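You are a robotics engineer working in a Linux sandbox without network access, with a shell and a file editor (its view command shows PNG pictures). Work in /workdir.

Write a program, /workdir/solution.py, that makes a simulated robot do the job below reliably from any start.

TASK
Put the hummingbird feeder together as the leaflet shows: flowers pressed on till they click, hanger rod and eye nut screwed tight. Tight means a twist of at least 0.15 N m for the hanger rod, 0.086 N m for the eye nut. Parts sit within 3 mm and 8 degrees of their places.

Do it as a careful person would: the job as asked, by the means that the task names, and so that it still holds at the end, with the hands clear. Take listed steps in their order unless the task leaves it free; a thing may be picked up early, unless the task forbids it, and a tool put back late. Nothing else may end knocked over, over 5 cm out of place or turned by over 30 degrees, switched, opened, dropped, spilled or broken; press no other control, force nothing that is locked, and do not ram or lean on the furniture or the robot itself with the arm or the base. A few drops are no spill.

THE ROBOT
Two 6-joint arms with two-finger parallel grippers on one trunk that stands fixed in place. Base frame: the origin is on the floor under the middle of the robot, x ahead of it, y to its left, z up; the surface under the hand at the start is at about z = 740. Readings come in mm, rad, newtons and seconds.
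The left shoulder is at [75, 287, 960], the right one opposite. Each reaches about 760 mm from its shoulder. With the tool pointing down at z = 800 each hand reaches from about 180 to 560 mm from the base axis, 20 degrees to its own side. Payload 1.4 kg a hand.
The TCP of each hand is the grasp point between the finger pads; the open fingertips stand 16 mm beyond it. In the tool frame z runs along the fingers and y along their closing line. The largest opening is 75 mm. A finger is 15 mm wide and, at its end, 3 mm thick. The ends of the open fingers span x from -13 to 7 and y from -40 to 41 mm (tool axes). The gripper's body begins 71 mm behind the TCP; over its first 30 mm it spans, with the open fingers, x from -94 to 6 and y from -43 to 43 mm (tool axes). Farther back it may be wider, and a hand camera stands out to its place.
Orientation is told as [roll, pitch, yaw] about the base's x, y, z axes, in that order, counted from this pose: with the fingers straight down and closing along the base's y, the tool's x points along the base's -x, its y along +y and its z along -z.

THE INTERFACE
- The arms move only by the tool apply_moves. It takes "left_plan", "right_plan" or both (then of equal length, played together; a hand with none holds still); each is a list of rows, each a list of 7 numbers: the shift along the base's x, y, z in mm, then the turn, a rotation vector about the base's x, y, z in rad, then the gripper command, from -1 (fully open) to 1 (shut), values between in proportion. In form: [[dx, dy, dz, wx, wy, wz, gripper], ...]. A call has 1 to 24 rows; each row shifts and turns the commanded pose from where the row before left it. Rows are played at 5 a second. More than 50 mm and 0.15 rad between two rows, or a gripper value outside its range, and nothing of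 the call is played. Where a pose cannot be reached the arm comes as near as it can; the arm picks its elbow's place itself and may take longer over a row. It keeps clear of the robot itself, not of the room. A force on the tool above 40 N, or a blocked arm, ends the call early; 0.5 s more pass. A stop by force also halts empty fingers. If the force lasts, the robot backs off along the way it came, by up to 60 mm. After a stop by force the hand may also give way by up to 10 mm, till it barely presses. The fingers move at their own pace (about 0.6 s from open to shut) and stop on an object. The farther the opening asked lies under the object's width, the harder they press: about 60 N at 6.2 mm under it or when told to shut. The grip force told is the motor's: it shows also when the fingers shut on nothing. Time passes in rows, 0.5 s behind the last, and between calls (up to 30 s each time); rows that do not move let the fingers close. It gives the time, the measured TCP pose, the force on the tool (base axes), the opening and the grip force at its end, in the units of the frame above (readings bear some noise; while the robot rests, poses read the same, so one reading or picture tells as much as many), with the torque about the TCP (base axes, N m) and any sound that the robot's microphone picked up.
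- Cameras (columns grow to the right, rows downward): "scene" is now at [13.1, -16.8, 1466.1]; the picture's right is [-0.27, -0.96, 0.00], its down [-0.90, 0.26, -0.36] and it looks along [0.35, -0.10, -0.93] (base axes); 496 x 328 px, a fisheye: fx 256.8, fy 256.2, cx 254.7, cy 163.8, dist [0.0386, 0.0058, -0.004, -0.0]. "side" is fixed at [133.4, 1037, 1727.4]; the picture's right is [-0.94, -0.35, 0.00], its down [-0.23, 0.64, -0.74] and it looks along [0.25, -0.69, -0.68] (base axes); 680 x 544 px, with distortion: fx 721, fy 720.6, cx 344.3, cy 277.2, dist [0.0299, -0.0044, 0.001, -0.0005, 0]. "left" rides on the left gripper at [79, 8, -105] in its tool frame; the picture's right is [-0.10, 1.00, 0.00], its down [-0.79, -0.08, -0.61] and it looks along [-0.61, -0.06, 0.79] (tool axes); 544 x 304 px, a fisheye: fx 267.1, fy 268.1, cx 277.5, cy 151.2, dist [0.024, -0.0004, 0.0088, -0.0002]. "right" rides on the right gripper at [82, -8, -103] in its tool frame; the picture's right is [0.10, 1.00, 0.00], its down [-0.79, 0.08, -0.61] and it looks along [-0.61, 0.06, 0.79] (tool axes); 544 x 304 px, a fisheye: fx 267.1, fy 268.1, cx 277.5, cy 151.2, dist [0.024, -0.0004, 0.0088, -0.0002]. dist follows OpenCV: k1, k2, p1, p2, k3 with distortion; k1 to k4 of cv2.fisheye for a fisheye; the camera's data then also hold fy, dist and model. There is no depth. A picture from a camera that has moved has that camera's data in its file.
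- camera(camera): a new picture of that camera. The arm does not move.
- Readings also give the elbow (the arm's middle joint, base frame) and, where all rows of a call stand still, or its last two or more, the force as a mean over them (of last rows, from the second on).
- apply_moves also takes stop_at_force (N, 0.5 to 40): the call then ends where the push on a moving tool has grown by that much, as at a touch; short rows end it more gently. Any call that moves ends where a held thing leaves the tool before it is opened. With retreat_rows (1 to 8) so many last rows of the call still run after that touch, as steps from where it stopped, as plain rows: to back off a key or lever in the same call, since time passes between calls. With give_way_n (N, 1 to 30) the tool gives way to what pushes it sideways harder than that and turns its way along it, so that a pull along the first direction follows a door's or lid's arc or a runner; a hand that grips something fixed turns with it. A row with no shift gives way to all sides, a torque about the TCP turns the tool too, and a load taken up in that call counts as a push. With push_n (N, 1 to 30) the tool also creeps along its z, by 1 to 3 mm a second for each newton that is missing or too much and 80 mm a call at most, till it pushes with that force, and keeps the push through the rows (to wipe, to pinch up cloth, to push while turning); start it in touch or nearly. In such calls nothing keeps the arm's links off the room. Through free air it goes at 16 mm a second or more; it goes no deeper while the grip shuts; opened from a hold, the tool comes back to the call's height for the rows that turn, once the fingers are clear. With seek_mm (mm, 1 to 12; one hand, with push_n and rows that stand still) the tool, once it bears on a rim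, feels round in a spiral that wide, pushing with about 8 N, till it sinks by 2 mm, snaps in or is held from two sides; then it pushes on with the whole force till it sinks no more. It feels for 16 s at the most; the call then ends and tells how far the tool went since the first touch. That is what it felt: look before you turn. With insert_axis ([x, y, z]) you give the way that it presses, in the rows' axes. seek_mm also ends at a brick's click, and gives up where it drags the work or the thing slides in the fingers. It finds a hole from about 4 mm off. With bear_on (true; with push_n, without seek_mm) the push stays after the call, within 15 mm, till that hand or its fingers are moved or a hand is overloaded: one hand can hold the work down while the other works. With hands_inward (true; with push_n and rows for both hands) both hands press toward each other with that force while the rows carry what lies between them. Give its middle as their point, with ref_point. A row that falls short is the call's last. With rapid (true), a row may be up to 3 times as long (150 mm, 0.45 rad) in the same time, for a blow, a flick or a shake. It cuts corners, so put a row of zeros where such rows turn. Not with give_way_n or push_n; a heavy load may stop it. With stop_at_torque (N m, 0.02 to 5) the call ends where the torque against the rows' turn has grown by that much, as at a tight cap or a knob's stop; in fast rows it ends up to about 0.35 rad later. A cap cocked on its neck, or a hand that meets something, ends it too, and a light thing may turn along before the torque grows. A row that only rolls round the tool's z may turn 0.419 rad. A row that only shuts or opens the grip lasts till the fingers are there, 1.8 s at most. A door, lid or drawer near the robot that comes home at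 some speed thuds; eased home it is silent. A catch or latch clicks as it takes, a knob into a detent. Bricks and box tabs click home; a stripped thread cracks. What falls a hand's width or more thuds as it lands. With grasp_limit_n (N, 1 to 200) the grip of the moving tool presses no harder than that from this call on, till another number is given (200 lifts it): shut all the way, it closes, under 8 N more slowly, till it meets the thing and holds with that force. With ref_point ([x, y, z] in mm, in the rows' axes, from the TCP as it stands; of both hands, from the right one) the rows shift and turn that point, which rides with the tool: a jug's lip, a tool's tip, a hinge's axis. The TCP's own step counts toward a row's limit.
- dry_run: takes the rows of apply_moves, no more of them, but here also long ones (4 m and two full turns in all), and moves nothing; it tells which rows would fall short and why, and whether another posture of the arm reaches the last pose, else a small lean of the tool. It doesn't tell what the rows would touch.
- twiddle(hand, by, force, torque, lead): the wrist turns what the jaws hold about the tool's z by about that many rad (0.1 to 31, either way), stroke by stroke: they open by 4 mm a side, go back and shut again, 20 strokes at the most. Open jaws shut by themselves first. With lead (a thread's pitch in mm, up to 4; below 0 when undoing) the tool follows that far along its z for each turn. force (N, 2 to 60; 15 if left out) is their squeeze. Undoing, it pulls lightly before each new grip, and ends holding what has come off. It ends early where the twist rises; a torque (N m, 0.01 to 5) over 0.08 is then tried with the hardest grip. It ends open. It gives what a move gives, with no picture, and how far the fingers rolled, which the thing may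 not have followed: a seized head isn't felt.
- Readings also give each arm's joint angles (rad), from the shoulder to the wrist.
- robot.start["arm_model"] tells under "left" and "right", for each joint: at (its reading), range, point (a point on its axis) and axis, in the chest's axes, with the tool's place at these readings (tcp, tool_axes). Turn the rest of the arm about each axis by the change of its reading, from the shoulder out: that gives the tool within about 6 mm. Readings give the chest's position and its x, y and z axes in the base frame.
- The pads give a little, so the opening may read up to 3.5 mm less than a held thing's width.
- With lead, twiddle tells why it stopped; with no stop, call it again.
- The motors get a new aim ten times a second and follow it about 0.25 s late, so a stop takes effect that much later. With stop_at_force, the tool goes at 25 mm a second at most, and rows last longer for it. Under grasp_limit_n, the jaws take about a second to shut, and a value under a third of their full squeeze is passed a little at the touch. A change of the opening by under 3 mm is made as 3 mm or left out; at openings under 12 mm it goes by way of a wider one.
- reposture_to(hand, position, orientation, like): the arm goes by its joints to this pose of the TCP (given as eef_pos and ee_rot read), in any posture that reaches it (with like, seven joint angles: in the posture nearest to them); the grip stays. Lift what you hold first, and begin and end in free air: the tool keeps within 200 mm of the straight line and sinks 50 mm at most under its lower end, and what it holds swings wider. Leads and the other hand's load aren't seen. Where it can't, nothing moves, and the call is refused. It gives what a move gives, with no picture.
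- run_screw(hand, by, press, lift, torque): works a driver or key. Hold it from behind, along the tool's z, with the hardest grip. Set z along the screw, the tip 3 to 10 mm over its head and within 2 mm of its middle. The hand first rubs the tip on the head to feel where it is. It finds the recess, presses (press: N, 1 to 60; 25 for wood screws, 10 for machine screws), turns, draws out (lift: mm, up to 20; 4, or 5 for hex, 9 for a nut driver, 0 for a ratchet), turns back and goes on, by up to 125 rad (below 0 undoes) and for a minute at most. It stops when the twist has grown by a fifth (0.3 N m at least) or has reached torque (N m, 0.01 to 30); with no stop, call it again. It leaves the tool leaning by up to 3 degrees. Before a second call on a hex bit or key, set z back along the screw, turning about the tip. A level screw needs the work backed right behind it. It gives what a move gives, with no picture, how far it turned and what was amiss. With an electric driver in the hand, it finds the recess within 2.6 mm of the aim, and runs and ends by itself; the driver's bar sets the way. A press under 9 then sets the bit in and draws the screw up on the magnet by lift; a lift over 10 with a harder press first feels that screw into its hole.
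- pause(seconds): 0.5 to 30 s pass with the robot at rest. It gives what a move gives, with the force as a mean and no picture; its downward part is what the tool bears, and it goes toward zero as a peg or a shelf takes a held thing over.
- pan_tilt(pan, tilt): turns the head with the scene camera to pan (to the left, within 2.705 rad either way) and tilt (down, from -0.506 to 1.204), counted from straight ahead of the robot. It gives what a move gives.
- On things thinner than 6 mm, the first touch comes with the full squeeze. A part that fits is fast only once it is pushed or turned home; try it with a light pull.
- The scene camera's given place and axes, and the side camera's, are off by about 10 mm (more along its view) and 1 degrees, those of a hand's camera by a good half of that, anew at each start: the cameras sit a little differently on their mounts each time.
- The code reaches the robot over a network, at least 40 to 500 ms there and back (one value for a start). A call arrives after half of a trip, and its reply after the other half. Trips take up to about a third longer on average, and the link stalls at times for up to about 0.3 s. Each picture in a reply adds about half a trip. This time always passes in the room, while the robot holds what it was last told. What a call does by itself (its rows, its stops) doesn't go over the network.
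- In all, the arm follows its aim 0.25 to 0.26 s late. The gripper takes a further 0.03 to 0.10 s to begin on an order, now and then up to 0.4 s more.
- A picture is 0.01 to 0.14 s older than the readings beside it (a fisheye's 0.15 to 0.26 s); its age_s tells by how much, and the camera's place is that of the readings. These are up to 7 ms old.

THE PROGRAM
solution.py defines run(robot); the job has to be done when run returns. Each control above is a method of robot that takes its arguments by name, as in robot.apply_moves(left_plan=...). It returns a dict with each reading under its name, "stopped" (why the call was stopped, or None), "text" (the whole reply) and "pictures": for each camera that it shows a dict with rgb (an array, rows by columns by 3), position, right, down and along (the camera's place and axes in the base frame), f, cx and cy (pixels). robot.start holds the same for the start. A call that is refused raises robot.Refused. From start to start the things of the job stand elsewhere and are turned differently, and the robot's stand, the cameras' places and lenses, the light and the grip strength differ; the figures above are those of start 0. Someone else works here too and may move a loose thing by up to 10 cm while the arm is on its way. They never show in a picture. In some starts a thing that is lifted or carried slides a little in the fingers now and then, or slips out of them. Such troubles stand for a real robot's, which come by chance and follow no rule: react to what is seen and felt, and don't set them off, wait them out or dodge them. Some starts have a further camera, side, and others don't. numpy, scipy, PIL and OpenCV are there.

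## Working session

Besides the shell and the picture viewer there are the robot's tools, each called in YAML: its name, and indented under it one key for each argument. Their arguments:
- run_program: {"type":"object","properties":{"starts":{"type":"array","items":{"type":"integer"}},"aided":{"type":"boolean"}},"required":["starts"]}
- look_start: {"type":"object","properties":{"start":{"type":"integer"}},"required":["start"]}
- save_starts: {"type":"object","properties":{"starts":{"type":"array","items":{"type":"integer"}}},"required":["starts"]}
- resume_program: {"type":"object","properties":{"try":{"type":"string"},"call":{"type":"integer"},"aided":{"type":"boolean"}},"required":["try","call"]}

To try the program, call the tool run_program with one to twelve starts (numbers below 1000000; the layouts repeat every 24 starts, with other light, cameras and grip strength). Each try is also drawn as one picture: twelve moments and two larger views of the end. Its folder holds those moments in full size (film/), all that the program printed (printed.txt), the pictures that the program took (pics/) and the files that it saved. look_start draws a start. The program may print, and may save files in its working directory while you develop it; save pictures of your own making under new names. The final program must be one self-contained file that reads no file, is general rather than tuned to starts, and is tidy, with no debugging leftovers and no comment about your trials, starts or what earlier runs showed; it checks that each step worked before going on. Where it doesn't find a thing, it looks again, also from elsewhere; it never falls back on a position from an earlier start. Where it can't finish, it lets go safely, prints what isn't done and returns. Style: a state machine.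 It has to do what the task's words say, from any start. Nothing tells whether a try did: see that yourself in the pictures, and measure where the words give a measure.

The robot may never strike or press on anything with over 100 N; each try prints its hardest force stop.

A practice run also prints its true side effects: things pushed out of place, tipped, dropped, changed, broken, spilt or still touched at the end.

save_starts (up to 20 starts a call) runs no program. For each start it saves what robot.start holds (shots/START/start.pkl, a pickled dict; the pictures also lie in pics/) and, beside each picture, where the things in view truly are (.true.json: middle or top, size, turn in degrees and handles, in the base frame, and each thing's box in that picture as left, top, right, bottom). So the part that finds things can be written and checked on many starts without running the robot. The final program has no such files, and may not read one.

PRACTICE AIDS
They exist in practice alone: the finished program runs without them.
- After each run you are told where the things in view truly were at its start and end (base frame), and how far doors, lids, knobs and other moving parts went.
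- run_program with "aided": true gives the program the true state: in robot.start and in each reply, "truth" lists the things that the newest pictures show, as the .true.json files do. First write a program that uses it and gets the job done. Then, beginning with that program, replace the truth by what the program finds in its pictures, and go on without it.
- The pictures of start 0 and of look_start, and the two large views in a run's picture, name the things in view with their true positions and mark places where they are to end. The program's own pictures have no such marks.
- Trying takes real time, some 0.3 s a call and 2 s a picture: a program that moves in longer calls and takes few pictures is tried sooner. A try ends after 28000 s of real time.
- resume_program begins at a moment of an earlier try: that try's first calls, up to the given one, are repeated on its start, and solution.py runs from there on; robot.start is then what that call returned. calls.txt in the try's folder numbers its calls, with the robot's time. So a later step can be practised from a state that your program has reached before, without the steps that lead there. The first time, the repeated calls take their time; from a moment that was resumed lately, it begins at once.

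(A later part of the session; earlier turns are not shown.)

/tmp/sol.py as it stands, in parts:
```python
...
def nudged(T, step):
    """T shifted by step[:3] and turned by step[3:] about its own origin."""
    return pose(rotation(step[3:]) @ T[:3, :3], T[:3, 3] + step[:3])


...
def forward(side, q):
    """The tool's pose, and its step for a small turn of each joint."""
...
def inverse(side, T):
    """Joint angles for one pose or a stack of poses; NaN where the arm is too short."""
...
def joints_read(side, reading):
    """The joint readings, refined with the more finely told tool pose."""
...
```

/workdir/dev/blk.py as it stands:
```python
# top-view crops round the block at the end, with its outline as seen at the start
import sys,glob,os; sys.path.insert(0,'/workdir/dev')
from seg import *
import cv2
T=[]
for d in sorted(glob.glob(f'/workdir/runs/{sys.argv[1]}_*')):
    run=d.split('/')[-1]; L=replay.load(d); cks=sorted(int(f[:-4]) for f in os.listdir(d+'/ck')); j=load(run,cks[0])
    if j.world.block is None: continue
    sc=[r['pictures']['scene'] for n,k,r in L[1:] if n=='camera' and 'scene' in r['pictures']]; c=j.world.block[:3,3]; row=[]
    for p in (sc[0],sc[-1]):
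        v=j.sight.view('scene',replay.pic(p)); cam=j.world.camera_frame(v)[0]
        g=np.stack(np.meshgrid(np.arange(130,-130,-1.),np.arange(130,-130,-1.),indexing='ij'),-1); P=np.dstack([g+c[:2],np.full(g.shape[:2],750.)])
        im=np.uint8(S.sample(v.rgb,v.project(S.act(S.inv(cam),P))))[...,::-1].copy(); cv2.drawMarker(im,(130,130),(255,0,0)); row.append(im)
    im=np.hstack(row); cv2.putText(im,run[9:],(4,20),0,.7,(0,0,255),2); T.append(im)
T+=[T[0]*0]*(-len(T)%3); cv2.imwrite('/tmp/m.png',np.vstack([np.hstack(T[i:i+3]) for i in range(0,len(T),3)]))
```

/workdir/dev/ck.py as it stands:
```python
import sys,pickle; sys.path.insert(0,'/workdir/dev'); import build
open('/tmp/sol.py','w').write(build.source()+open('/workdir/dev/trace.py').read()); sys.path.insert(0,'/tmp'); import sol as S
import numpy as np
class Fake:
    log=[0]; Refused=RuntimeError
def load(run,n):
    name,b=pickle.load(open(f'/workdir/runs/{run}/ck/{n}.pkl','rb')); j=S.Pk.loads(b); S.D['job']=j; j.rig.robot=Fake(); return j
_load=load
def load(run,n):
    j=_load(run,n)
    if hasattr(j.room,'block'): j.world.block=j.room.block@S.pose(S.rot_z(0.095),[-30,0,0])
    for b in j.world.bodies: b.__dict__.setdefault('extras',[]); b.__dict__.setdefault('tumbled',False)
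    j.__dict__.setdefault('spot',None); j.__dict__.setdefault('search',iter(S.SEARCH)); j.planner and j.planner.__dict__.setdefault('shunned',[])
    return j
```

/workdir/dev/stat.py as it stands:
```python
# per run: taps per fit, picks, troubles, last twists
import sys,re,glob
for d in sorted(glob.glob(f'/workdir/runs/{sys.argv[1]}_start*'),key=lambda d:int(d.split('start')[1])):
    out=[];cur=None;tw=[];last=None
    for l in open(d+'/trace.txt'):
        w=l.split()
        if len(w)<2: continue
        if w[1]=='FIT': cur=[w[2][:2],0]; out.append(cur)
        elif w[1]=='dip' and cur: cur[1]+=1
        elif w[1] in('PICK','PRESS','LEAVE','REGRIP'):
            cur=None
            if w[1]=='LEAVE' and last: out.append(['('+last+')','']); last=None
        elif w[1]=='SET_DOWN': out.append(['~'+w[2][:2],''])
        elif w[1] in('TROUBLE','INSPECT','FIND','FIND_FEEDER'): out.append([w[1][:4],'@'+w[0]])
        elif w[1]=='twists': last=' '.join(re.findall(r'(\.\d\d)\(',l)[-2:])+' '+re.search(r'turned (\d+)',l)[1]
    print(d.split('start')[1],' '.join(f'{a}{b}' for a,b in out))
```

run_program:
  starts: [321,297,345,369,323,347,328,333,322,324,325,326]

```text
start 321: the program ran to its end; ended at 1663 s after 798 calls; force stops 0; side effects: none; picture: runs/041_start321/film.png
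truly, at the start (base frame, mm): nectar dish middle [539.0, 43.0, 776.0], turned -92.0 degrees; perch ring middle [518.0, 237.0, 750.0], turned -89.0 degrees; feeder cover middle [495.0, -143.0, 752.0], turned -99.0 degrees; rain guard middle [431.0, 480.0, 757.0], turned -36.0 degrees; ant moat middle [338.0, -287.0, 752.0], turned -31.0 degrees; feeding flower middle [292.0, -187.0, 749.0], turned 75.0 degrees; feeding flower middle [336.0, 6.0, 749.0], turned -144.0 degrees; feeding flower middle [660.0, -73.0, 749.0], turned -110.0 degrees; feeding flower middle [655.0, -259.0, 749.0], turned -50.0 degrees; feeding flower middle [477.0, -315.0, 749.0], turned 160.0 degrees; hanger rod middle [698.0, 384.0, 797.0], turned -79.0 degrees; eye nut middle [750.0, 310.0, 748.0], turned 155.0 degrees
truly, at the end (base frame, mm): nectar dish middle [306.0, 7.0, 776.0], turned 159.0 degrees; perch ring middle [307.0, 6.0, 774.0], turned 160.0 degrees; feeder cover middle [305.0, 7.0, 788.0], turned -149.0 degrees; rain guard middle [306.0, 7.0, 853.0], turned 162.0 degrees; ant moat middle [306.0, 7.0, 881.0], turned -20.0 degrees; feeding flower middle [346.0, -10.0, 794.0], turned -60.0 degrees; feeding flower middle [334.0, 40.0, 794.0], turned 129.0 degrees; feeding flower middle [263.0, -3.0, 794.0], turned 156.0 degrees; feeding flower middle [302.0, -37.0, 794.0], turned -65.0 degrees; feeding flower middle [283.0, 45.0, 794.0], turned 171.0 degrees; hanger rod middle [306.0, 7.0, 852.0], turned -116.0 degrees; eye nut middle [306.0, 7.0, 918.0], turned 179.0 degrees
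The feeder is put together.
real 2193s cpu 52s

start 297: the program ran to its end; ended at 1685 s after 817 calls; force stops 0; side effects: none; picture: runs/041_start297/film.png
truly, at the start (base frame, mm): nectar dish middle [539.0, 44.0, 776.0], turned -92.0 degrees; perch ring middle [518.0, 237.0, 750.0], turned -89.0 degrees; feeder cover middle [495.0, -142.0, 752.0], turned -99.0 degrees; rain guard middle [431.0, 480.0, 757.0], turned -36.0 degrees; ant moat middle [338.0, -287.0, 752.0], turned -31.0 degrees; feeding flower middle [292.0, -187.0, 749.0], turned 75.0 degrees; feeding flower middle [336.0, 6.0, 749.0], turned -144.0 degrees; feeding flower middle [660.0, -72.0, 749.0], turned -110.0 degrees; feeding flower middle [655.0, -258.0, 749.0], turned -50.0 degrees; feeding flower middle [477.0, -315.0, 749.0], turned 160.0 degrees; hanger rod middle [698.0, 384.0, 797.0], turned -79.0 degrees; eye nut middle [750.0, 310.0, 748.0], turned 155.0 degrees
truly, at the end (base frame, mm): nectar dish middle [307.0, 8.0, 776.0], turned 140.0 degrees; perch ring middle [308.0, 6.0, 774.0], turned 142.0 degrees; feeder cover middle [307.0, 8.0, 788.0], turned -166.0 degrees; rain guard middle [307.0, 8.0, 853.0], turned 146.0 degrees; ant moat middle [307.0, 8.0, 881.0], turned -48.0 degrees; feeding flower middle [341.0, -20.0, 794.0], turned -78.0 degrees; feeding flower middle [344.0, 32.0, 794.0], turned 112.0 degrees; feeding flower middle [263.0, 11.0, 794.0], turned 139.0 degrees; feeding flower middle [291.0, -33.0, 794.0], turned -72.0 degrees; feeding flower middle [296.0, 51.0, 794.0], turned 153.0 degrees; hanger rod middle [307.0, 8.0, 852.0], turned -134.0 degrees; eye nut middle [307.0, 8.0, 918.0], turned 164.0 degrees
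The feeder is put together.
real 2211s cpu 52s

start 345: the program ran to its end; ended at 1663 s after 805 calls; force stops 0; side effects: none; picture: runs/041_start345/film.png
truly, at the start (base frame, mm): nectar dish middle [539.0, 43.0, 776.0], turned -92.0 degrees; perch ring middle [518.0, 237.0, 750.0], turned -89.0 degrees; feeder cover middle [495.0, -143.0, 752.0], turned -99.0 degrees; rain guard middle [431.0, 480.0, 757.0], turned -36.0 degrees; ant moat middle [338.0, -287.0, 752.0], turned -31.0 degrees; feeding flower middle [292.0, -187.0, 749.0], turned 75.0 degrees; feeding flower middle [336.0, 6.0, 749.0], turned -144.0 degrees; feeding flower middle [660.0, -73.0, 749.0], turned -110.0 degrees; feeding flower middle [655.0, -259.0, 749.0], turned -50.0 degrees; feeding flower middle [477.0, -315.0, 749.0], turned 160.0 degrees; hanger rod middle [698.0, 384.0, 797.0], turned -79.0 degrees; eye nut middle [750.0, 310.0, 748.0], turned 155.0 degrees
truly, at the end (base frame, mm): nectar dish middle [306.0, 2.0, 776.0], turned 162.0 degrees; perch ring middle [307.0, 2.0, 774.0], turned 153.0 degrees; feeder cover middle [306.0, 3.0, 788.0], turned -153.0 degrees; rain guard middle [306.0, 3.0, 853.0], turned 157.0 degrees; ant moat middle [305.0, 2.0, 881.0], turned -93.0 degrees; feeding flower middle [345.0, -18.0, 794.0], turned -66.0 degrees; feeding flower middle [337.0, 34.0, 794.0], turned 125.0 degrees; feeding flower middle [262.0, -4.0, 794.0], turned 151.0 degrees; feeding flower middle [298.0, -41.0, 794.0], turned -63.0 degrees; feeding flower middle [286.0, 42.0, 794.0], turned 166.0 degrees; hanger rod middle [306.0, 2.0, 852.0], turned -121.0 degrees; eye nut middle [306.0, 2.0, 918.0], turned 175.0 degrees
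The feeder is put together.
real 2204s cpu 53s

start 369: the program ran to its end; ended at 547 s after 280 calls; force stops 0; side effects: none; picture: runs/041_start369/film.png
truly, at the start (base frame, mm): nectar dish middle [539.0, 43.0, 776.0], turned -92.0 degrees; perch ring middle [518.0, 237.0, 750.0], turned -89.0 degrees; feeder cover middle [495.0, -143.0, 752.0], turned -99.0 degrees; rain guard middle [431.0, 480.0, 757.0], turned -36.0 degrees; ant moat middle [338.0, -287.0, 752.0], turned -31.0 degrees; feeding flower middle [292.0, -187.0, 749.0], turned 75.0 degrees; feeding flower middle [336.0, 6.0, 749.0], turned -144.0 degrees; feeding flower middle [660.0, -73.0, 749.0], turned -110.0 degrees; feeding flower middle [655.0, -259.0, 749.0], turned -50.0 degrees; feeding flower middle [477.0, -315.0, 749.0], turned 160.0 degrees; hanger rod middle [698.0, 384.0, 797.0], turned -79.0 degrees; eye nut middle [750.0, 310.0, 748.0], turned 155.0 degrees
truly, at the end (base frame, mm): nectar dish middle [253.0, 52.0, 776.0], turned -120.0 degrees; perch ring middle [254.0, 51.0, 774.0], turned -154.0 degrees; feeder cover middle [293.0, -4.0, 796.0], turned -69.0 degrees; rain guard middle [431.0, 480.0, 757.0], turned -36.0 degrees; ant moat middle [338.0, -287.0, 752.0], turned -31.0 degrees; feeding flower middle [292.0, -187.0, 749.0], turned 75.0 degrees; feeding flower middle [369.0, -183.0, 749.0], turned -169.0 degrees; feeding flower middle [660.0, -73.0, 749.0], turned -110.0 degrees; feeding flower middle [655.0, -259.0, 749.0], turned -50.0 degrees; feeding flower middle [477.0, -315.0, 749.0], turned 160.0 degrees; hanger rod middle [698.0, 384.0, 797.0], turned -79.0 degrees; eye nut middle [750.0, 310.0, 748.0], turned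 155.0 degrees
Trouble: stopped in row 9 (left hand): the held thing left the tool; the commanded pose is now the measured one.
Trouble: the cover sits too high.
Trouble: the feeder is not to be seen where it should be.
Trouble: the feeder is not to be seen where it should be.
Trouble: the feeder is not to be seen where it should be.
Trouble: the feeder is not to be seen where it should be.
Trouble: the feeder is not to be seen where it should be.
Trouble: the feeder is not to be seen where it should be.
Trouble: the feeder is not to be seen where it should be.
Trouble: the feeder is not to be seen where it should be.
Trouble: the feeder is not to be seen where it should be.
Trouble: the feeder is not to be seen where it should be.
Trouble: the feeder is not to be seen where it should be.
Not done: cover, flower, flower, flower, flower, flower, hanger rod, rain guard, ant moat, eye nut.
real 459s cpu 19s

start 323: the program ran to its end; ended at 1679 s after 807 calls; force stops 0; side effects: none; picture: runs/041_start323/film.png
truly, at the start (base frame, mm): nectar dish middle [404.0, -135.0, 776.0], turned 170.0 degrees; perch ring middle [560.0, 105.0, 750.0], turned -90.0 degrees; feeder cover middle [611.0, -91.0, 752.0], turned -72.0 degrees; rain guard middle [382.0, 325.0, 757.0], turned 122.0 degrees; ant moat middle [423.0, -544.0, 752.0], turned 86.0 degrees; feeding flower middle [553.0, -396.0, 749.0], turned -141.0 degrees; feeding flower middle [432.0, -294.0, 749.0], turned -26.0 degrees; feeding flower middle [705.0, -264.0, 749.0], turned -45.0 degrees; feeding flower middle [498.0, -433.0, 749.0], turned -35.0 degrees; feeding flower middle [598.0, -295.0, 749.0], turned 102.0 degrees; hanger rod middle [691.0, 295.0, 797.0], turned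 -88.0 degrees; eye nut middle [759.0, 246.0, 748.0], turned -162.0 degrees
truly, at the end (base frame, mm): nectar dish middle [307.0, 6.0, 776.0], turned 135.0 degrees; perch ring middle [307.0, 7.0, 774.0], turned 108.0 degrees; feeder cover middle [306.0, 7.0, 788.0], turned 159.0 degrees; rain guard middle [306.0, 6.0, 853.0], turned -46.0 degrees; ant moat middle [306.0, 6.0, 881.0], turned -162.0 degrees; feeding flower middle [350.0, 4.0, 794.0], turned 63.0 degrees; feeding flower middle [269.0, -17.0, 794.0], turned -85.0 degrees; feeding flower middle [272.0, 34.0, 794.0], turned -4.0 degrees; feeding flower middle [322.0, 47.0, 794.0], turned -48.0 degrees; feeding flower middle [317.0, -36.0, 794.0], turned 122.0 degrees; hanger rod middle [307.0, 6.0, 852.0], turned -81.0 degrees; eye nut middle [307.0, 6.0, 918.0], turned 125.0 degrees
Trouble: stopped in row 13 (right hand): the held thing left the tool; the commanded pose is now the measured one.
The feeder is put together.
real 2154s cpu 50s

start 347: the program ran to its end; ended at 1859 s after 919 calls; force stops 0; side effects: none; picture: runs/041_start347/film.png
truly, at the start (base frame, mm): nectar dish middle [404.0, -135.0, 776.0], turned 170.0 degrees; perch ring middle [560.0, 105.0, 750.0], turned -90.0 degrees; feeder cover middle [611.0, -91.0, 752.0], turned -72.0 degrees; rain guard middle [382.0, 325.0, 757.0], turned 122.0 degrees; ant moat middle [423.0, -544.0, 752.0], turned 86.0 degrees; feeding flower middle [553.0, -396.0, 749.0], turned -141.0 degrees; feeding flower middle [432.0, -294.0, 749.0], turned -26.0 degrees; feeding flower middle [705.0, -264.0, 749.0], turned -45.0 degrees; feeding flower middle [498.0, -433.0, 749.0], turned -35.0 degrees; feeding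 flower middle [598.0, -295.0, 749.0], turned 102.0 degrees; hanger rod middle [691.0, 295.0, 797.0], turned -88.0 degrees; eye nut middle [759.0, 246.0, 748.0], turned -162.0 degrees
truly, at the end (base frame, mm): nectar dish middle [310.0, -5.0, 776.0], turned 75.0 degrees; perch ring middle [311.0, -5.0, 774.0], turned 48.0 degrees; feeder cover middle [309.0, -5.0, 788.0], turned 163.0 degrees; rain guard middle [309.0, -5.0, 853.0], turned -50.0 degrees; ant moat middle [310.0, -5.0, 881.0], turned -156.0 degrees; feeding flower middle [353.0, -4.0, 794.0], turned 53.0 degrees; feeding flower middle [274.0, -31.0, 794.0], turned -84.0 degrees; feeding flower middle [273.0, 20.0, 794.0], turned -171.0 degrees; feeding flower middle [322.0, 37.0, 794.0], turned -46.0 degrees; feeding flower middle [324.0, -47.0, 794.0], turned 123.0 degrees; hanger rod middle [310.0, -5.0, 852.0], turned -135.0 degrees; eye nut middle [310.0, -5.0, 918.0], turned -163.0 degrees
Trouble: stopped in row 5 (right hand): the held thing left the tool; the commanded pose is now the measured one.
The feeder is put together.
real 2381s cpu 58s

start 328: the program ran to its end; ended at 1609 s after 736 calls; force stops 0; side effects: none; picture: runs/041_start328/film.png
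truly, at the start (base frame, mm): nectar dish middle [589.0, 186.0, 776.0], turned -1.0 degrees; perch ring middle [367.0, 303.0, 750.0], turned 72.0 degrees; feeder cover middle [324.0, -290.0, 752.0], turned -93.0 degrees; rain guard middle [465.0, 568.0, 757.0], turned 91.0 degrees; ant moat middle [415.0, -129.0, 752.0], turned 63.0 degrees; feeding flower middle [568.0, -180.0, 749.0], turned -4.0 degrees; feeding flower middle [442.0, 23.0, 749.0], turned -43.0 degrees; feeding flower middle [589.0, -43.0, 749.0], turned -40.0 degrees; feeding flower middle [436.0, -283.0, 749.0], turned -141.0 degrees; feeding flower middle [500.0, -246.0, 749.0], turned 77.0 degrees; hanger rod middle [645.0, 362.0, 797.0], turned -59.0 degrees; eye nut middle [721.0, 505.0, 748.0], turned -160.0 degrees; drilled block middle [660.0, 336.0, 746.0], turned -59.0 degrees
truly, at the end (base frame, mm): nectar dish middle [296.0, 95.0, 776.0], turned -115.0 degrees; perch ring middle [295.0, 95.0, 774.0], turned -42.0 degrees; feeder cover middle [295.0, 95.0, 788.0], turned -122.0 degrees; rain guard middle [296.0, 95.0, 853.0], turned 7.0 degrees; ant moat middle [295.0, 94.0, 881.0], turned -59.0 degrees; feeding flower middle [258.0, 118.0, 794.0], turned -145.0 degrees; feeding flower middle [339.0, 98.0, 794.0], turned -92.0 degrees; feeding flower middle [306.0, 137.0, 794.0], turned -81.0 degrees; feeding flower middle [311.0, 54.0, 794.0], turned -120.0 degrees; feeding flower middle [261.0, 67.0, 794.0], turned 23.0 degrees; hanger rod middle [296.0, 95.0, 852.0], turned -94.0 degrees; eye nut middle [296.0, 95.0, 918.0], turned -179.0 degrees
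The feeder is put together.
real 2151s cpu 46s

start 333: the program ran to its end; ended at 1608 s after 804 calls; force stops 0; side effects: none; picture: runs/041_start333/film.png
truly, at the start (base frame, mm): nectar dish middle [470.0, 110.0, 776.0], turned -94.0 degrees; perch ring middle [388.0, 344.0, 750.0], turned -93.0 degrees; feeder cover middle [246.0, 12.0, 752.0], turned -3.0 degrees; rain guard middle [470.0, 558.0, 757.0], turned 116.0 degrees; ant moat middle [402.0, -395.0, 752.0], turned 26.0 degrees; feeding flower middle [762.0, -144.0, 749.0], turned -28.0 degrees; feeding flower middle [352.0, -6.0, 749.0], turned 51.0 degrees; feeding flower middle [603.0, -199.0, 749.0], turned -27.0 degrees; feeding flower middle [528.0, -249.0, 749.0], turned -161.0 degrees; feeding flower middle [498.0, -144.0, 749.0], turned -64.0 degrees; hanger rod middle [638.0, 499.0, 797.0], turned -54.0 degrees; eye nut middle [647.0, 324.0, 748.0], turned -134.0 degrees
truly, at the end (base frame, mm): nectar dish middle [309.0, 2.0, 776.0], turned 144.0 degrees; perch ring middle [310.0, 1.0, 774.0], turned 125.0 degrees; feeder cover middle [309.0, 2.0, 788.0], turned -109.0 degrees; rain guard middle [310.0, 2.0, 853.0], turned -7.0 degrees; ant moat middle [309.0, 2.0, 881.0], turned 102.0 degrees; feeding flower middle [267.0, 16.0, 794.0], turned -149.0 degrees; feeding flower middle [282.0, -34.0, 794.0], turned -35.0 degrees; feeding flower middle [310.0, 46.0, 794.0], turned -45.0 degrees; feeding flower middle [351.0, 15.0, 794.0], turned 158.0 degrees; feeding flower middle [334.0, -34.0, 794.0], turned -49.0 degrees; hanger rod middle [309.0, 2.0, 852.0], turned -119.0 degrees; eye nut middle [309.0, 2.0, 918.0], turned -172.0 degrees
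The feeder is put together.
real 2133s cpu 51s

start 322: the program ran to its end; ended at 1507 s after 794 calls; force stops 0; side effects: none; picture: runs/041_start322/film.png
truly, at the start (base frame, mm): nectar dish middle [420.0, 99.0, 776.0], turned -9.0 degrees; perch ring middle [534.0, 304.0, 750.0], turned -94.0 degrees; feeder cover middle [411.0, -78.0, 752.0], turned 95.0 degrees; rain guard middle [387.0, 523.0, 757.0], turned 171.0 degrees; ant moat middle [641.0, 72.0, 752.0], turned -92.0 degrees; feeding flower middle [503.0, -217.0, 749.0], turned -39.0 degrees; feeding flower middle [569.0, -84.0, 749.0], turned -160.0 degrees; feeding flower middle [479.0, -399.0, 749.0], turned -120.0 degrees; feeding flower middle [355.0, -205.0, 749.0], turned -8.0 degrees; feeding flower middle [518.0, -273.0, 749.0], turned -40.0 degrees; hanger rod middle [764.0, 404.0, 797.0], turned -97.0 degrees; eye nut middle [583.0, 468.0, 748.0], turned 122.0 degrees
truly, at the end (base frame, mm): nectar dish middle [299.0, 87.0, 776.0], turned -112.0 degrees; perch ring middle [299.0, 86.0, 774.0], turned 140.0 degrees; feeder cover middle [298.0, 87.0, 788.0], turned 11.0 degrees; rain guard middle [299.0, 87.0, 853.0], turned 55.0 degrees; ant moat middle [298.0, 87.0, 881.0], turned -151.0 degrees; feeding flower middle [317.0, 127.0, 794.0], turned -73.0 degrees; feeding flower middle [342.0, 82.0, 794.0], turned 77.0 degrees; feeding flower middle [260.0, 65.0, 794.0], turned -159.0 degrees; feeding flower middle [307.0, 44.0, 794.0], turned -7.0 degrees; feeding flower middle [266.0, 117.0, 794.0], turned 163.0 degrees; hanger rod middle [299.0, 87.0, 852.0], turned -137.0 degrees; eye nut middle [299.0, 87.0, 918.0], turned 15.0 degrees
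The feeder is put together.
real 1998s cpu 49s

start 324: the program ran to its end; ended at 1592 s after 770 calls; force stops 0; side effects: none; picture: runs/041_start324/film.png
truly, at the start (base frame, mm): nectar dish middle [452.0, 80.0, 776.0], turned -91.0 degrees; perch ring middle [502.0, 275.0, 750.0], turned -92.0 degrees; feeder cover middle [489.0, -116.0, 752.0], turned -75.0 degrees; rain guard middle [432.0, 522.0, 757.0], turned 32.0 degrees; ant moat middle [660.0, -126.0, 752.0], turned 49.0 degrees; feeding flower middle [564.0, 7.0, 749.0], turned 86.0 degrees; feeding flower middle [299.0, 3.0, 749.0], turned -99.0 degrees; feeding flower middle [400.0, -402.0, 749.0], turned -84.0 degrees; feeding flower middle [555.0, -377.0, 749.0], turned 48.0 degrees; feeding flower middle [337.0, -176.0, 749.0], turned -118.0 degrees; hanger rod middle [620.0, 503.0, 797.0], turned -94.0 degrees; eye nut middle [686.0, 330.0, 748.0], turned -111.0 degrees
truly, at the end (base frame, mm): nectar dish middle [290.0, 8.0, 776.0], turned 72.0 degrees; perch ring middle [291.0, 8.0, 774.0], turned 70.0 degrees; feeder cover middle [291.0, 9.0, 788.0], turned 134.0 degrees; rain guard middle [290.0, 9.0, 853.0], turned -178.0 degrees; ant moat middle [290.0, 9.0, 881.0], turned -72.0 degrees; feeding flower middle [283.0, -35.0, 794.0], turned -71.0 degrees; feeding flower middle [330.0, -12.0, 794.0], turned 77.0 degrees; feeding flower middle [271.0, 48.0, 794.0], turned -161.0 degrees; feeding flower middle [247.0, 2.0, 794.0], turned 132.0 degrees; hanger rod middle [290.0, 8.0, 852.0], turned 110.0 degrees; eye nut middle [290.0, 8.0, 918.0], turned 80.0 degrees
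The feeder is put together.
real 2115s cpu 47s

start 325: the program ran to its end; ended at 1629 s after 774 calls; force stops 0; side effects: none; picture: runs/041_start325/film.png
truly, at the start (base frame, mm): nectar dish middle [479.0, -59.0, 776.0], turned -178.0 degrees; perch ring middle [468.0, 132.0, 750.0], turned 2.0 degrees; feeder cover middle [302.0, -158.0, 752.0], turned 85.0 degrees; rain guard middle [308.0, 389.0, 757.0], turned 75.0 degrees; ant moat middle [514.0, -337.0, 752.0], turned 47.0 degrees; feeding flower middle [433.0, -526.0, 749.0], turned -91.0 degrees; feeding flower middle [666.0, -281.0, 749.0], turned -120.0 degrees; feeding flower middle [372.0, -377.0, 749.0], turned -91.0 degrees; feeding flower middle [525.0, -411.0, 749.0], turned -145.0 degrees; feeding flower middle [650.0, -438.0, 749.0], turned 180.0 degrees; hanger rod middle [597.0, 356.0, 797.0], turned -101.0 degrees; eye nut middle [616.0, -71.0, 748.0], turned 73.0 degrees
truly, at the end (base frame, mm): nectar dish middle [304.0, 40.0, 776.0], turned 164.0 degrees; perch ring middle [304.0, 41.0, 774.0], turned -77.0 degrees; feeder cover middle [303.0, 40.0, 788.0], turned 30.0 degrees; rain guard middle [304.0, 41.0, 853.0], turned -48.0 degrees; ant moat middle [304.0, 41.0, 881.0], turned -3.0 degrees; feeding flower middle [263.0, 58.0, 794.0], turned -86.0 degrees; feeding flower middle [346.0, 50.0, 794.0], turned 162.0 degrees; feeding flower middle [325.0, 2.0, 794.0], turned -52.0 degrees; feeding flower middle [308.0, 84.0, 794.0], turned -98.0 degrees; feeding flower middle [274.0, 8.0, 794.0], turned 157.0 degrees; hanger rod middle [304.0, 40.0, 852.0], turned -126.0 degrees; eye nut middle [304.0, 40.0, 918.0], turned 13.0 degrees
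Trouble: the dish is not to be seen where it should be.
The feeder is put together.
real 2134s cpu 47s

start 326: the program ran to its end; ended at 1628 s after 792 calls; force stops 0; side effects: none; picture: runs/041_start326/film.png
truly, at the start (base frame, mm): nectar dish middle [515.0, 120.0, 776.0], turned -89.0 degrees; perch ring middle [510.0, 305.0, 750.0], turned -90.0 degrees; feeder cover middle [344.0, -108.0, 752.0], turned 96.0 degrees; rain guard middle [378.0, 557.0, 757.0], turned 80.0 degrees; ant moat middle [567.0, -304.0, 752.0], turned 177.0 degrees; feeding flower middle [387.0, 110.0, 749.0], turned 122.0 degrees; feeding flower middle [575.0, -218.0, 749.0], turned 166.0 degrees; feeding flower middle [385.0, -220.0, 749.0], turned 18.0 degrees; feeding flower middle [635.0, -131.0, 749.0], turned 149.0 degrees; feeding flower middle [633.0, -60.0, 749.0], turned 173.0 degrees; hanger rod middle [634.0, 509.0, 797.0], turned -106.0 degrees; eye nut middle [326.0, 280.0, 748.0], turned 5.0 degrees; drilled block middle [625.0, 480.0, 746.0], turned -106.0 degrees
truly, at the end (base frame, mm): nectar dish middle [305.0, 80.0, 776.0], turned 176.0 degrees; perch ring middle [304.0, 82.0, 774.0], turned 174.0 degrees; feeder cover middle [304.0, 81.0, 788.0], turned 6.0 degrees; rain guard middle [305.0, 81.0, 853.0], turned -31.0 degrees; ant moat middle [305.0, 80.0, 881.0], turned 58.0 degrees; feeding flower middle [347.0, 71.0, 794.0], turned 47.0 degrees; feeding flower middle [264.0, 63.0, 794.0], turned -151.0 degrees; feeding flower middle [309.0, 37.0, 794.0], turned 10.0 degrees; feeding flower middle [275.0, 113.0, 794.0], turned 153.0 degrees; feeding flower middle [326.0, 119.0, 794.0], turned 122.0 degrees;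 hanger rod middle [305.0, 80.0, 852.0], turned -147.0 degrees; eye nut middle [305.0, 80.0, 918.0], turned -162.0 degrees
The feeder is put together.
real 2148s cpu 50s
```

```bash
cd /workdir; ls runs/041_start369 | head; grep -n "PICK cove" runs/041_start369/trace.txt | head -3; awk '$1>=150 && $1<=225' runs/041_start369/trace.txt | cut -c1-190
```

```text
calls.txt
ck
film
film.png
log.pkl
pics
printed.txt
solution.py
trace.txt
81: 122 PICK cove t=221 right rest None hold [ 0.  0. 16.] lean 0.00 cant 0.00 cost 0.0 
 156   settled [  1.6   1.5   9.8  26.7 -14.3 -76.6] rel -0.55 -0.17 h 66.98 tilt 13 27
 157   dip rel -4.76 -5.72 h 51.18 tilt 41 62 [-3.7, -3.8, -0.1]
 158   glide [ 0.9  3.2 -5.3] rel -6.09 -9.68 h 39.41 tilt 17 25 [3.6, 2.9, 8.6]
 158 LEAVE cove t=302 
 159   fingers 37.8 37.6 0.1 rel -6.09 -9.68 h 39.41 tilt 17 25
 161   look right 0.3s ring:0.01/148/0.4X dish:0.33/30/1.2 cove:0.65/41/5.8 +2   rel -6.15 -8.46 h 43.56 tilt 4 6
 161 TROUBLE Trouble('the cover sits too high')
 161 RECOVER cove t=306 
 163   glide [ 1.9  1.  13.7] rel -6.15 -8.46 h 43.56 tilt 4 6 [-0.6, -0.3, -2.1]
 164   glide [ 1.5  1.5 10.2] rel -6.15 -8.46 h 43.56 tilt 4 6 [2.8, 4.8, -0.3]
 165   glide [2.  2.6 7.8] rel -6.15 -8.46 h 43.56 tilt 4 6 [3.6, 6.1, -0.4]
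 166   look right 0.0s  +0   rel -6.15 -8.46 h 43.56 tilt 4 6
 166 REGRIP cove t=316 
 169   look right 0.2s ring:0.05/163/0.7X cove:0.70/36/1.4 +1   rel -6.15 -8.45 h 43.51 tilt 2 2
 169 TROUBLE Trouble('the feeder is not to be seen where it should be')
 169 RECOVER cove t=319 
 171   glide [ 1.6 -0.6  3.4] rel -6.15 -8.45 h 43.51 tilt 2 2 [1.3, 0.8, -2.0]
 172   look right 0.0s  +0   rel -6.15 -8.45 h 43.51 tilt 2 2
 172 FIND_FEEDER cove t=324 
 176   look scene 0.1s  +8   rel -6.16 -8.45 h 43.51 tilt 2 2
 176 REGRIP cove t=333 
 180   look left 0.1s ring:0.04/180/1.6X dish:0.07/23/0.7X cove:0.71/45/1.0 +2   rel -6.15 -8.61 h 43.72 tilt 2 1
 180 TROUBLE Trouble('the feeder is not to be seen where it should be')
 180 RECOVER cove t=341 
 182   glide [-0.3  0.9  0.2] rel -6.15 -8.61 h 43.72 tilt 2 1 [-0.8, 1.6, -2.4]
 183   look left 0.0s  +1   rel -6.16 -8.61 h 43.72 tilt 2 1
 183 FIND_FEEDER cove t=346 
 187   look scene 0.1s  +8   rel -6.16 -8.61 h 43.72 tilt 1 1
 187 REGRIP cove t=355 
 190   look left 0.1s ring:0.02/178/0.6X dish:0.04/26/0.4X cove:0.69/44/0.7 +2   rel -6.19 -8.61 h 43.74 tilt 1 1
 190 TROUBLE Trouble('the feeder is not to be seen where it should be')
 190 RECOVER cove t=362 
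 192   glide [-0.4  0.7  2.7] rel -6.19 -8.61 h 43.74 tilt 1 1 [0.2, 0.2, -3.2]
 193   look left 0.0s  +1   rel -6.19 -8.61 h 43.74 tilt 1 1
 193 FIND_FEEDER cove t=367 
 197   look scene 0.1s  +8   rel -6.19 -8.61 h 43.74 tilt 1 1
 197 REGRIP cove t=376 
 200   look left 0.1s ring:0.03/179/1.4X dish:0.07/26/2.2X cove:0.70/44/0.4 +2   rel -6.21 -8.62 h 43.76 tilt 1 1
 200 TROUBLE Trouble('the feeder is not to be seen where it should be')
 200 RECOVER cove t=383 
 202   glide [-1.2  2.8  0.4] rel -6.21 -8.62 h 43.76 tilt 1 1 [1.1, 1.3, -1.2]
 203   look left 0.1s  +1   rel -6.21 -8.62 h 43.77 tilt 1 0
 203 FIND_FEEDER cove t=388 
 208   look scene 0.1s  +8   rel -6.21 -8.63 h 43.77 tilt 1 0
 208 REGRIP cove t=397 
 211   look left 0.1s ring:0.03/176/0.8X dish:0.11/22/0.5X cove:0.69/46/0.7 +2   rel -6.24 -8.63 h 43.81 tilt 0 0
 211 TROUBLE Trouble('the feeder is not to be seen where it should be')
 211 RECOVER cove t=405 
 213   glide [ 0.4 -0.3  4.3] rel -6.24 -8.63 h 43.81 tilt 0 0 [-0.6, 0.1, -1.8]
 214   look left 0.0s  +1   rel -6.25 -8.63 h 43.82 tilt 0 0
 214 FIND_FEEDER cove t=410 
 218   look scene 0.1s  +8   rel -6.24 -8.64 h 43.81 tilt 0 0
 218 REGRIP cove t=418 
 221   look left 0.1s ring:0.02/178/1.2X dish:0.04/21/1.1X cove:0.72/46/0.6 +2   rel -6.24 -8.64 h 43.82 tilt -0 0
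 221 TROUBLE Trouble('the feeder is not to be seen where it should be')
 221 RECOVER cove t=426 
 223   glide [ 0.5 -0.5  4.9] rel -6.24 -8.64 h 43.82 tilt -0 0 [0.2, 0.6, -1.9]
 224   look left 0.0s  +1   rel -6.24 -8.64 h 43.82 tilt -0 0
 224 FIND_FEEDER cove t=431 
```

```bash
cd /workdir && python dev/stat.py 041 2>&1 | cut -c1-220; python dev/blk.py 041 && cp /tmp/m.png /tmp/blk.png
```

```text
297 ~fl ~di ri1 co1 fl1 fl1 fl1 ~fl fl1 ~fl fl1 INSP@350 ~ro ro1 (.28 .36 38) gu1 mo1 INSP@608 INSP@626 ~nu nu1 (.22 .26 38)
321 ~fl ~di ri1 co1 fl1 fl1 fl1 ~fl fl1 ~fl fl1 INSP@327 ~ro ro1 (.34 .33 38) gu1 mo1 INSP@579 INSP@596 ~nu nu1 (.22 .27 38)
322 ~di ri1 co1 fl1 ~fl fl1 fl1 fl1 fl1 INSP@294 ~ro ro1 (.37 .36 39) gu1 ~mo mo1 ~nu ~nu nu1 (.27 .26 38)
323 ~di ri1 ~co TROU@101 co1 fl1 ~fl fl1 fl1 fl1 ~fl fl1 INSP@325 ~ro ro1 (.30 .28 38) gu1 mo1 INSP@587 INSP@605 ~nu nu1 (.21 .24 38)
324 ~fl ~di ri1 co1 fl1 ~fl fl1 fl1 fl1 fl1 ~ro ro1 (.36 .36 38) gu1 INSP@515 ~mo mo1 ~nu nu1 (.22 .26 40)
325 TROU@35 FIND@38 ~di ri1 co1 fl1 ~fl fl1 fl1 fl1 ~fl fl1 ~ro ro1 (.32 .35 38) gu1 mo1 ~nu ~nu nu1 (.24 .22 38)
326 ~fl ~di ri1 co1 fl1 fl1 INSP@182 ~fl fl1 ~fl fl1 fl1 ~ro ro1 (.32 .33 38) gu1 mo1 ~nu ~nu nu1 (.23 .25 38)
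328 ~di ri1 co1 fl1 ~fl fl1 fl1 fl1 fl1 ~ro ro1 (.31 .34 38) gu1 mo1 INSP@522 ~nu ~nu nu1 (.19 .23 38)
333 ~co ~fl ~di ri1 co1 fl1 fl1 fl1 ~fl fl1 INSP@288 INSP@305 ~fl fl1 INSP@369 ~ro ro1 (.33 .37 39) gu1 mo1 ~nu nu1 (.20 .26 38)
345 ~fl ~di ri1 co1 fl1 fl1 fl1 ~fl fl1 ~fl fl1 INSP@336 ~ro ro1 (.34 .34 38) gu1 mo1 INSP@601 INSP@620 ~nu nu1 (.24 .21 38)
347 ~di ri1 ~co co0 TROU@128 co1 fl1 ~fl fl1 fl1 fl1 ~fl fl1 INSP@365 ~ro ro1 (.16 .34 40) gu1 mo1 INSP@632 ~nu FIND@657 INSP@661 FIND@664 INSP@672 FIND@675 INSP@705 FIND@707 INSP@710 ~nu nu1 (.27 .30 38)
369 ~fl ~di TROU@91 ri1 co1 TROU@161 TROU@169 FIND@172 TROU@180 FIND@183 TROU@190 FIND@193 TROU@200 FIND@203 TROU@211 FIND@214 TROU@221 FIND@224 TROU@231 FIND@234 TROU@242 FIND@245 TROU@252 FIND@255 TROU@262 FIND@265 TRO
```

```bash
cd /workdir && awk '$1>=86 && $1<=159' runs/041_start369/trace.txt | cut -c1-200; ls runs/041_start369/pics | tr '\n' ' '
```

```text
  86   glide [-2.3 -0.1 -1.9]  [0.1, 0.4, 1.6]
  87   look left 0.1s ring:0.76/239/1.0 +2   
  88   settled [-0.8 -0.4  0.1  1.2  4.9 -1.9] 
  89   fingers 0.0 5.9 33.5 
  90    !! [] stopped in row 9 (left hand): the held thing left the tool; the commanded pose is now the measured one
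  91 TROUBLE Trouble('stopped in row 9 (left hand): the held thing left the tool; the commanded pose is now the measured one')
  91 RECOVER ring t=167 
  93   fingers 21.3 20.9 0.1 
  94   glide [ 0.8 -0.6  2.9]  [0.5, -0.1, -2.1]
  95   look left 0.6s  +4   
  95 PICK ring t=173 left rest None hold [-35.3  85.3  15.4] lean 0.00 cant 0.00 cost 0.0 
  97   look left 0.2s ring:0.80/303/1.2 +2   
 100   look left 0.1s ring:0.80/291/1.1 +2   
 101   glide [-2.1 -0.1 -1.9]  [-0.4, -1.3, 1.9]
 102   look left 0.1s ring:0.79/271/0.5 +2   
 106   settled [ 1.8  0.2  0.   0.8 -4.1  9.7] 
 107   fingers 0.0 6.2 33.6 
 108   glide [ 0.4 -0.4  3.4]  [0.0, -0.9, -2.7]
 109   look left 0.1s ring:0.89/262/1.0 +2  inhand [ -4.9 -92.4  21.8] [    6.2     5.2 -1000. ] 
 109 FIT ring t=194 
 112   look left 0.1s ring:0.81/254/0.3 dish:0.71/92/1.3 +6  inhand [ -4.9 -92.4  21.9] [    6.1     3.7 -1000. ] rel -0.93 -2.15 h 87.97 tilt -5 4
 115   look left 0.1s ring:0.79/255/0.3 dish:0.70/95/0.6 +4  inhand [ -4.9 -92.4  22. ] [    5.8     3.  -1000. ] rel 1.05 1.38 h 42.84 tilt -1 -1
 117   settled [ -0.6   0.2  -1.   -6.1  -5.4 -50.9] rel 2.21 -1.39 h 40.41 tilt 6 -6
 118   dip rel -2.47 2.46 h 28.96 tilt 31 -26 [-2.9, 1.5, 1.3]
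 119   glide [-0.9 -0.5 -1.7] rel -1.03 2.62 h 23.21 tilt 2 -4 [3.0, -2.9, 0.7]
 119 LEAVE ring t=216 
 120   fingers 21.3 21.1 0.1 rel -1.03 2.62 h 23.21 tilt 2 -4
 122   look left 0.1s ring:0.75/256/2.0 dish:0.70/75/2.3 +5   rel -0.06 0.18 h 24.10 tilt -3 0
 122 PICK cove t=221 right rest None hold [ 0.  0. 16.] lean 0.00 cant 0.00 cost 0.0 
 125   look right 0.1s cove:0.93/71/1.3 +3   
 127   glide [-6.3 -2.5 -6.7]  [0.5, -0.7, 1.5]
 128   look right 0.1s cove:0.94/66/0.8 +3   
 136   settled [ -6.8  -1.7  -3.6  22.8 -21.7  -3.4] 
 137   fingers 0.0 22.7 32.4 
 138   glide [-4.5 -2.1 -2.2]  [-5.3, -2.1, -0.1]
 139   look right 0.1s cove:0.92/63/0.3 +2  inhand [ 7.3  0.2 29.5] [  29.1   -9.3 -999.5] 
 139 FIT cove t=261 
 141   look right 0.1s cove:0.90/41/0.3 ring:0.84/177/1.9 dish:0.80/77/0.7 +3  inhand [ 7.4  0.2 29.5] [  30.3  -10.  -999.5] 
 144   look right 0.1s ring:0.01/110/1.0X cove:0.62/51/0.2 +1  inhand [ 7.4  0.2 29.5] [  31.2  -10.1 -999.5] rel -1.44 -3.42 h 65.55 tilt 23 30
 156   settled [  1.6   1.5   9.8  26.7 -14.3 -76.6] rel -0.55 -0.17 h 66.98 tilt 13 27
 157   dip rel -4.76 -5.72 h 51.18 tilt 41 62 [-3.7, -3.8, -0.1]
 158   glide [ 0.9  3.2 -5.3] rel -6.09 -9.68 h 39.41 tilt 17 25 [3.6, 2.9, 8.6]
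 158 LEAVE cove t=302 
 159   fingers 37.8 37.6 0.1 rel -6.09 -9.68 h 39.41 tilt 17 25
000_left.json 000_left.png 000_right.json 000_right.png 000_scene.json 000_scene.png 000_side.json 000_side.png 005_scene.json 005_scene.png 007_scene.json 007_scene.png 011_right.json 011_right.png 013_right.json 013_right.png 014_right.json 014_right.png 017_right.json 017_right.png 019_right.json 019_right.png 022_right.json 022_right.png 028_left.json 028_left.png 030_left.json 030_left.png 031_left.json 031_left.png 034_left.json 034_left.png 036_left.json 036_left.png 039_left.json 039_left.png 045_right.json 045_right.png 047_right.json 047_right.png 051_right.json 051_right.png 053_right.json 053_right.png 057_right.json 057_right.png 060_right.json 060_right.png 066_right.json 066_right.png 073_left.json 073_left.png 076_left.json 076_left.png 079_left.json 079_left.png 090_left.json 090_left.png 092_left.json 092_left.png 100_left.json 100_left.png 103_left.json 103_left.png 107_left.json 107_left.png 109_left.json 109_left.png 118_left.json 118_left.png 121_left.json 121_left.png 124_left.json 124_left.png 126_left.json 126_left.png 134_left.json 134_left.png 138_left.json 138_left.png 141_left.json 141_left.png 149_left.json 149_left.png 153_right.json 153_right.png 156_right.json 156_right.png 169_right.json 169_right.png 171_right.json 171_right.png 175_right.json 175_right.png 194_right.json 194_right.png 199_right.json 199_right.png 203_right.json 203_right.png 206_right.json 206_right.png 210_scene.json 210_scene.png 214_left.json 214_left.png 217_left.json 217_left.png 222_scene.json 222_scene.png 225_left.json 225_left.png 228_left.json 228_left.png 233_scene.json 233_scene.png 236_left.json 236_left.png 239_left.json 239_left.png 245_scene.json 245_scene.png 248_left.json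 248_left.png 251_left.json 251_left.png 255_scene.json 255_scene.png 258_left.json 258_left.png 261_left.json 261_left.png 265_scene.json 265_scene.png 268_left.json 268_left.png 271_left.json 271_left.png 276_scene.json 276_scene.png 279_left.json 279_left.png 282_left.json 282_left.png 286_scene.json 286_scene.png 289_left.json 289_left.png 292_left.json 292_left.png 296_scene.json 296_scene.png 299_left.json 299_left.png 302_left.json 302_left.png 307_scene.json 307_scene.png 310_left.json 310_left.png 313_left.json 313_left.png 317_scene.json 317_scene.png 
```

View /tmp/blk.png

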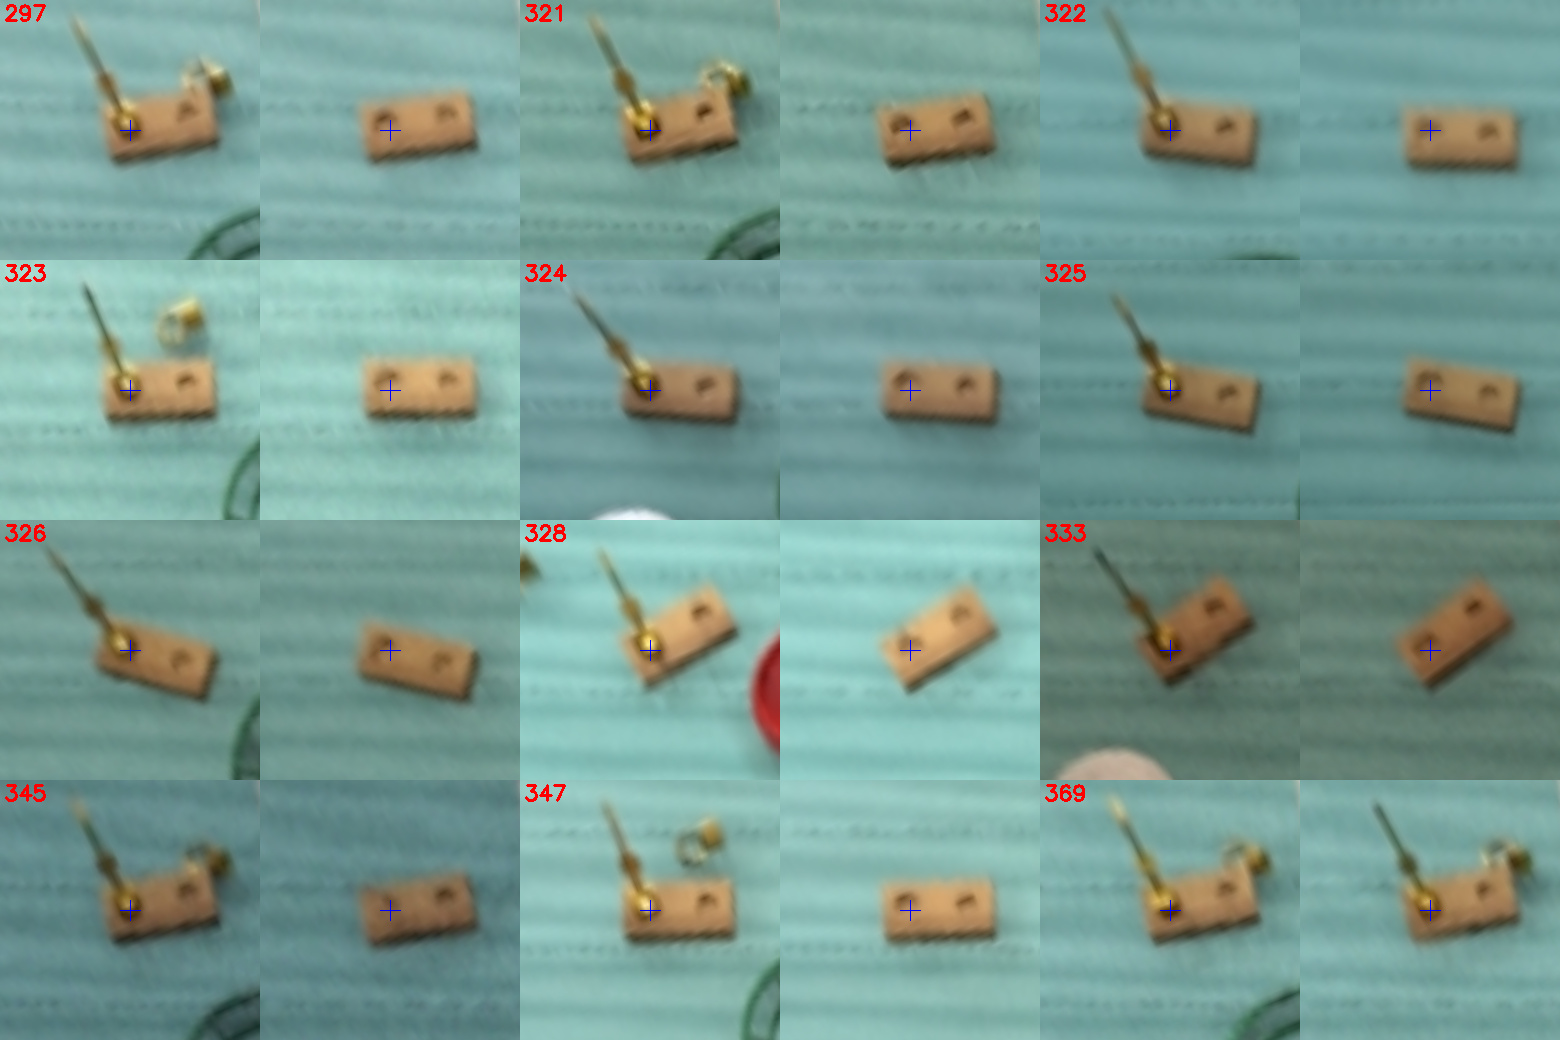

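```bash
cd /workdir && cat > dev/idle.py <<'E'
"""after a stop of one arm: how far the other arm rests from the command kept for it, with and without a reset at the stop"""
import sys,glob,pickle; sys.path.insert(0,'/workdir/dev')
from ck import *
np.set_printoptions(precision=0,suppress=True,linewidth=200)
for d in sorted(glob.glob('/workdir/runs/03[2-9]_*')+glob.glob('/workdir/runs/04[1-9]*')):
    try: log=pickle.load(open(d+'/log.pkl','rb'))
    except Exception: continue
    cmd={}; alt={}; res={}
    def flush(side):
        if side in res and len(res[side][1])>=4:
            n,r=res[side]; r=np.array(r); print(d.split('/')[-1],'stop at',n,side,len(r),'calls: beyond friction band, kept',np.maximum(abs(r[:,0])-S.TRAIL*1e3,0).mean(0),' reset',np.maximum(abs(r[:,1])-S.TRAIL*1e3,0).mean(0))
        res.pop(side,0); alt.pop(side,0)
    for n,(name,kw,r) in enumerate(log):
        if name=='reposture_to':
            side=kw['hand']; flush(side); cmd[side]=S.forward(side,np.delete(kw['like'],2))[0]
        if name=='apply_moves':
            side='left' if 'left_plan' in kw else 'right'; other='right' if side=='left' else 'left'
            for row in kw[side+'_plan']:
                cmd[side]=S.nudged(cmd[side],np.array(row[:6]))
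                if side in alt: alt[side]=S.nudged(alt[side],np.array(row[:6]))
            if side in alt and not r['stopped']:
                q=S.joints_read(side,r); res[side][1].append([(S.inverse(side,T)-q)*1e3 for T in (cmd[side],alt[side])])
            if r['stopped']:
                flush(other); alt[other]=S.forward(other,S.joints_read(other,r))[0]; res[other]=(f"{n} {r['stopped'][25:50]}",[])
    for side in list(res): flush(side)
E
python dev/idle.py
```

```text
032_start189 stop at 115 nd): the held thing left  right 30 calls: beyond friction band, kept [7. 3. 3. 3. 0. 2.]  reset [0. 2. 1. 2. 0. 1.]
032_start22 stop at 559 nd): the held thing left  right 28 calls: beyond friction band, kept [10.  6.  7. 13.  1. 19.]  reset [1. 2. 2. 3. 1. 1.]
032_start73 stop at 115 nd): the held thing left  right 24 calls: beyond friction band, kept [5. 2. 1. 5. 2. 1.]  reset [0. 2. 1. 3. 0. 1.]
032_start88 stop at 93 and): the held thing left left 33 calls: beyond friction band, kept [ 0. 21. 26. 16.  0.  4.]  reset [0. 3. 1. 3. 0. 0.]
033_start253 stop at 49 and): the held thing left left 19 calls: beyond friction band, kept [5. 2. 1. 2. 3. 1.]  reset [0. 2. 1. 2. 0. 1.]
036_start18 stop at 201 and): the held thing left left 10 calls: beyond friction band, kept [ 1.  4.  5. 17.  3.  6.]  reset [0. 1. 0. 5. 1. 0.]
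036_start18 stop at 476 nd): the held thing left  right 20 calls: beyond friction band, kept [ 3. 10. 34. 14.  3. 11.]  reset [1. 3. 2. 1. 3. 1.]
036_start4 stop at 429 and): the force on the to left 25 calls: beyond friction band, kept [1. 7. 5. 7. 3. 0.]  reset [0. 5. 2. 7. 1. 0.]
037_start4 stop at 51 nd): the held thing left  right 22 calls: beyond friction band, kept [ 1.  8. 15. 16.  3.  3.]  reset [1. 1. 1. 3. 2. 0.]
038_start309 stop at 402 nd): the held thing left  right 30 calls: beyond friction band, kept [4. 9. 2. 3. 7. 2.]  reset [0. 1. 0. 1. 0. 0.]
041_start323 stop at 100 hand): the held thing lef left 25 calls: beyond friction band, kept [ 8. 16. 27. 14.  7.  2.]  reset [0. 6. 3. 8. 1. 1.]
041_start347 stop at 127 and): the held thing left left 23 calls: beyond friction band, kept [ 9. 14. 15. 13.  6.  2.]  reset [0. 5. 3. 7. 0. 1.]
041_start369 stop at 90 nd): the held thing left  right 36 calls: beyond friction band, kept [ 1. 27. 26. 16.  3.  6.]  reset [1. 3. 3. 4. 0. 2.]
```

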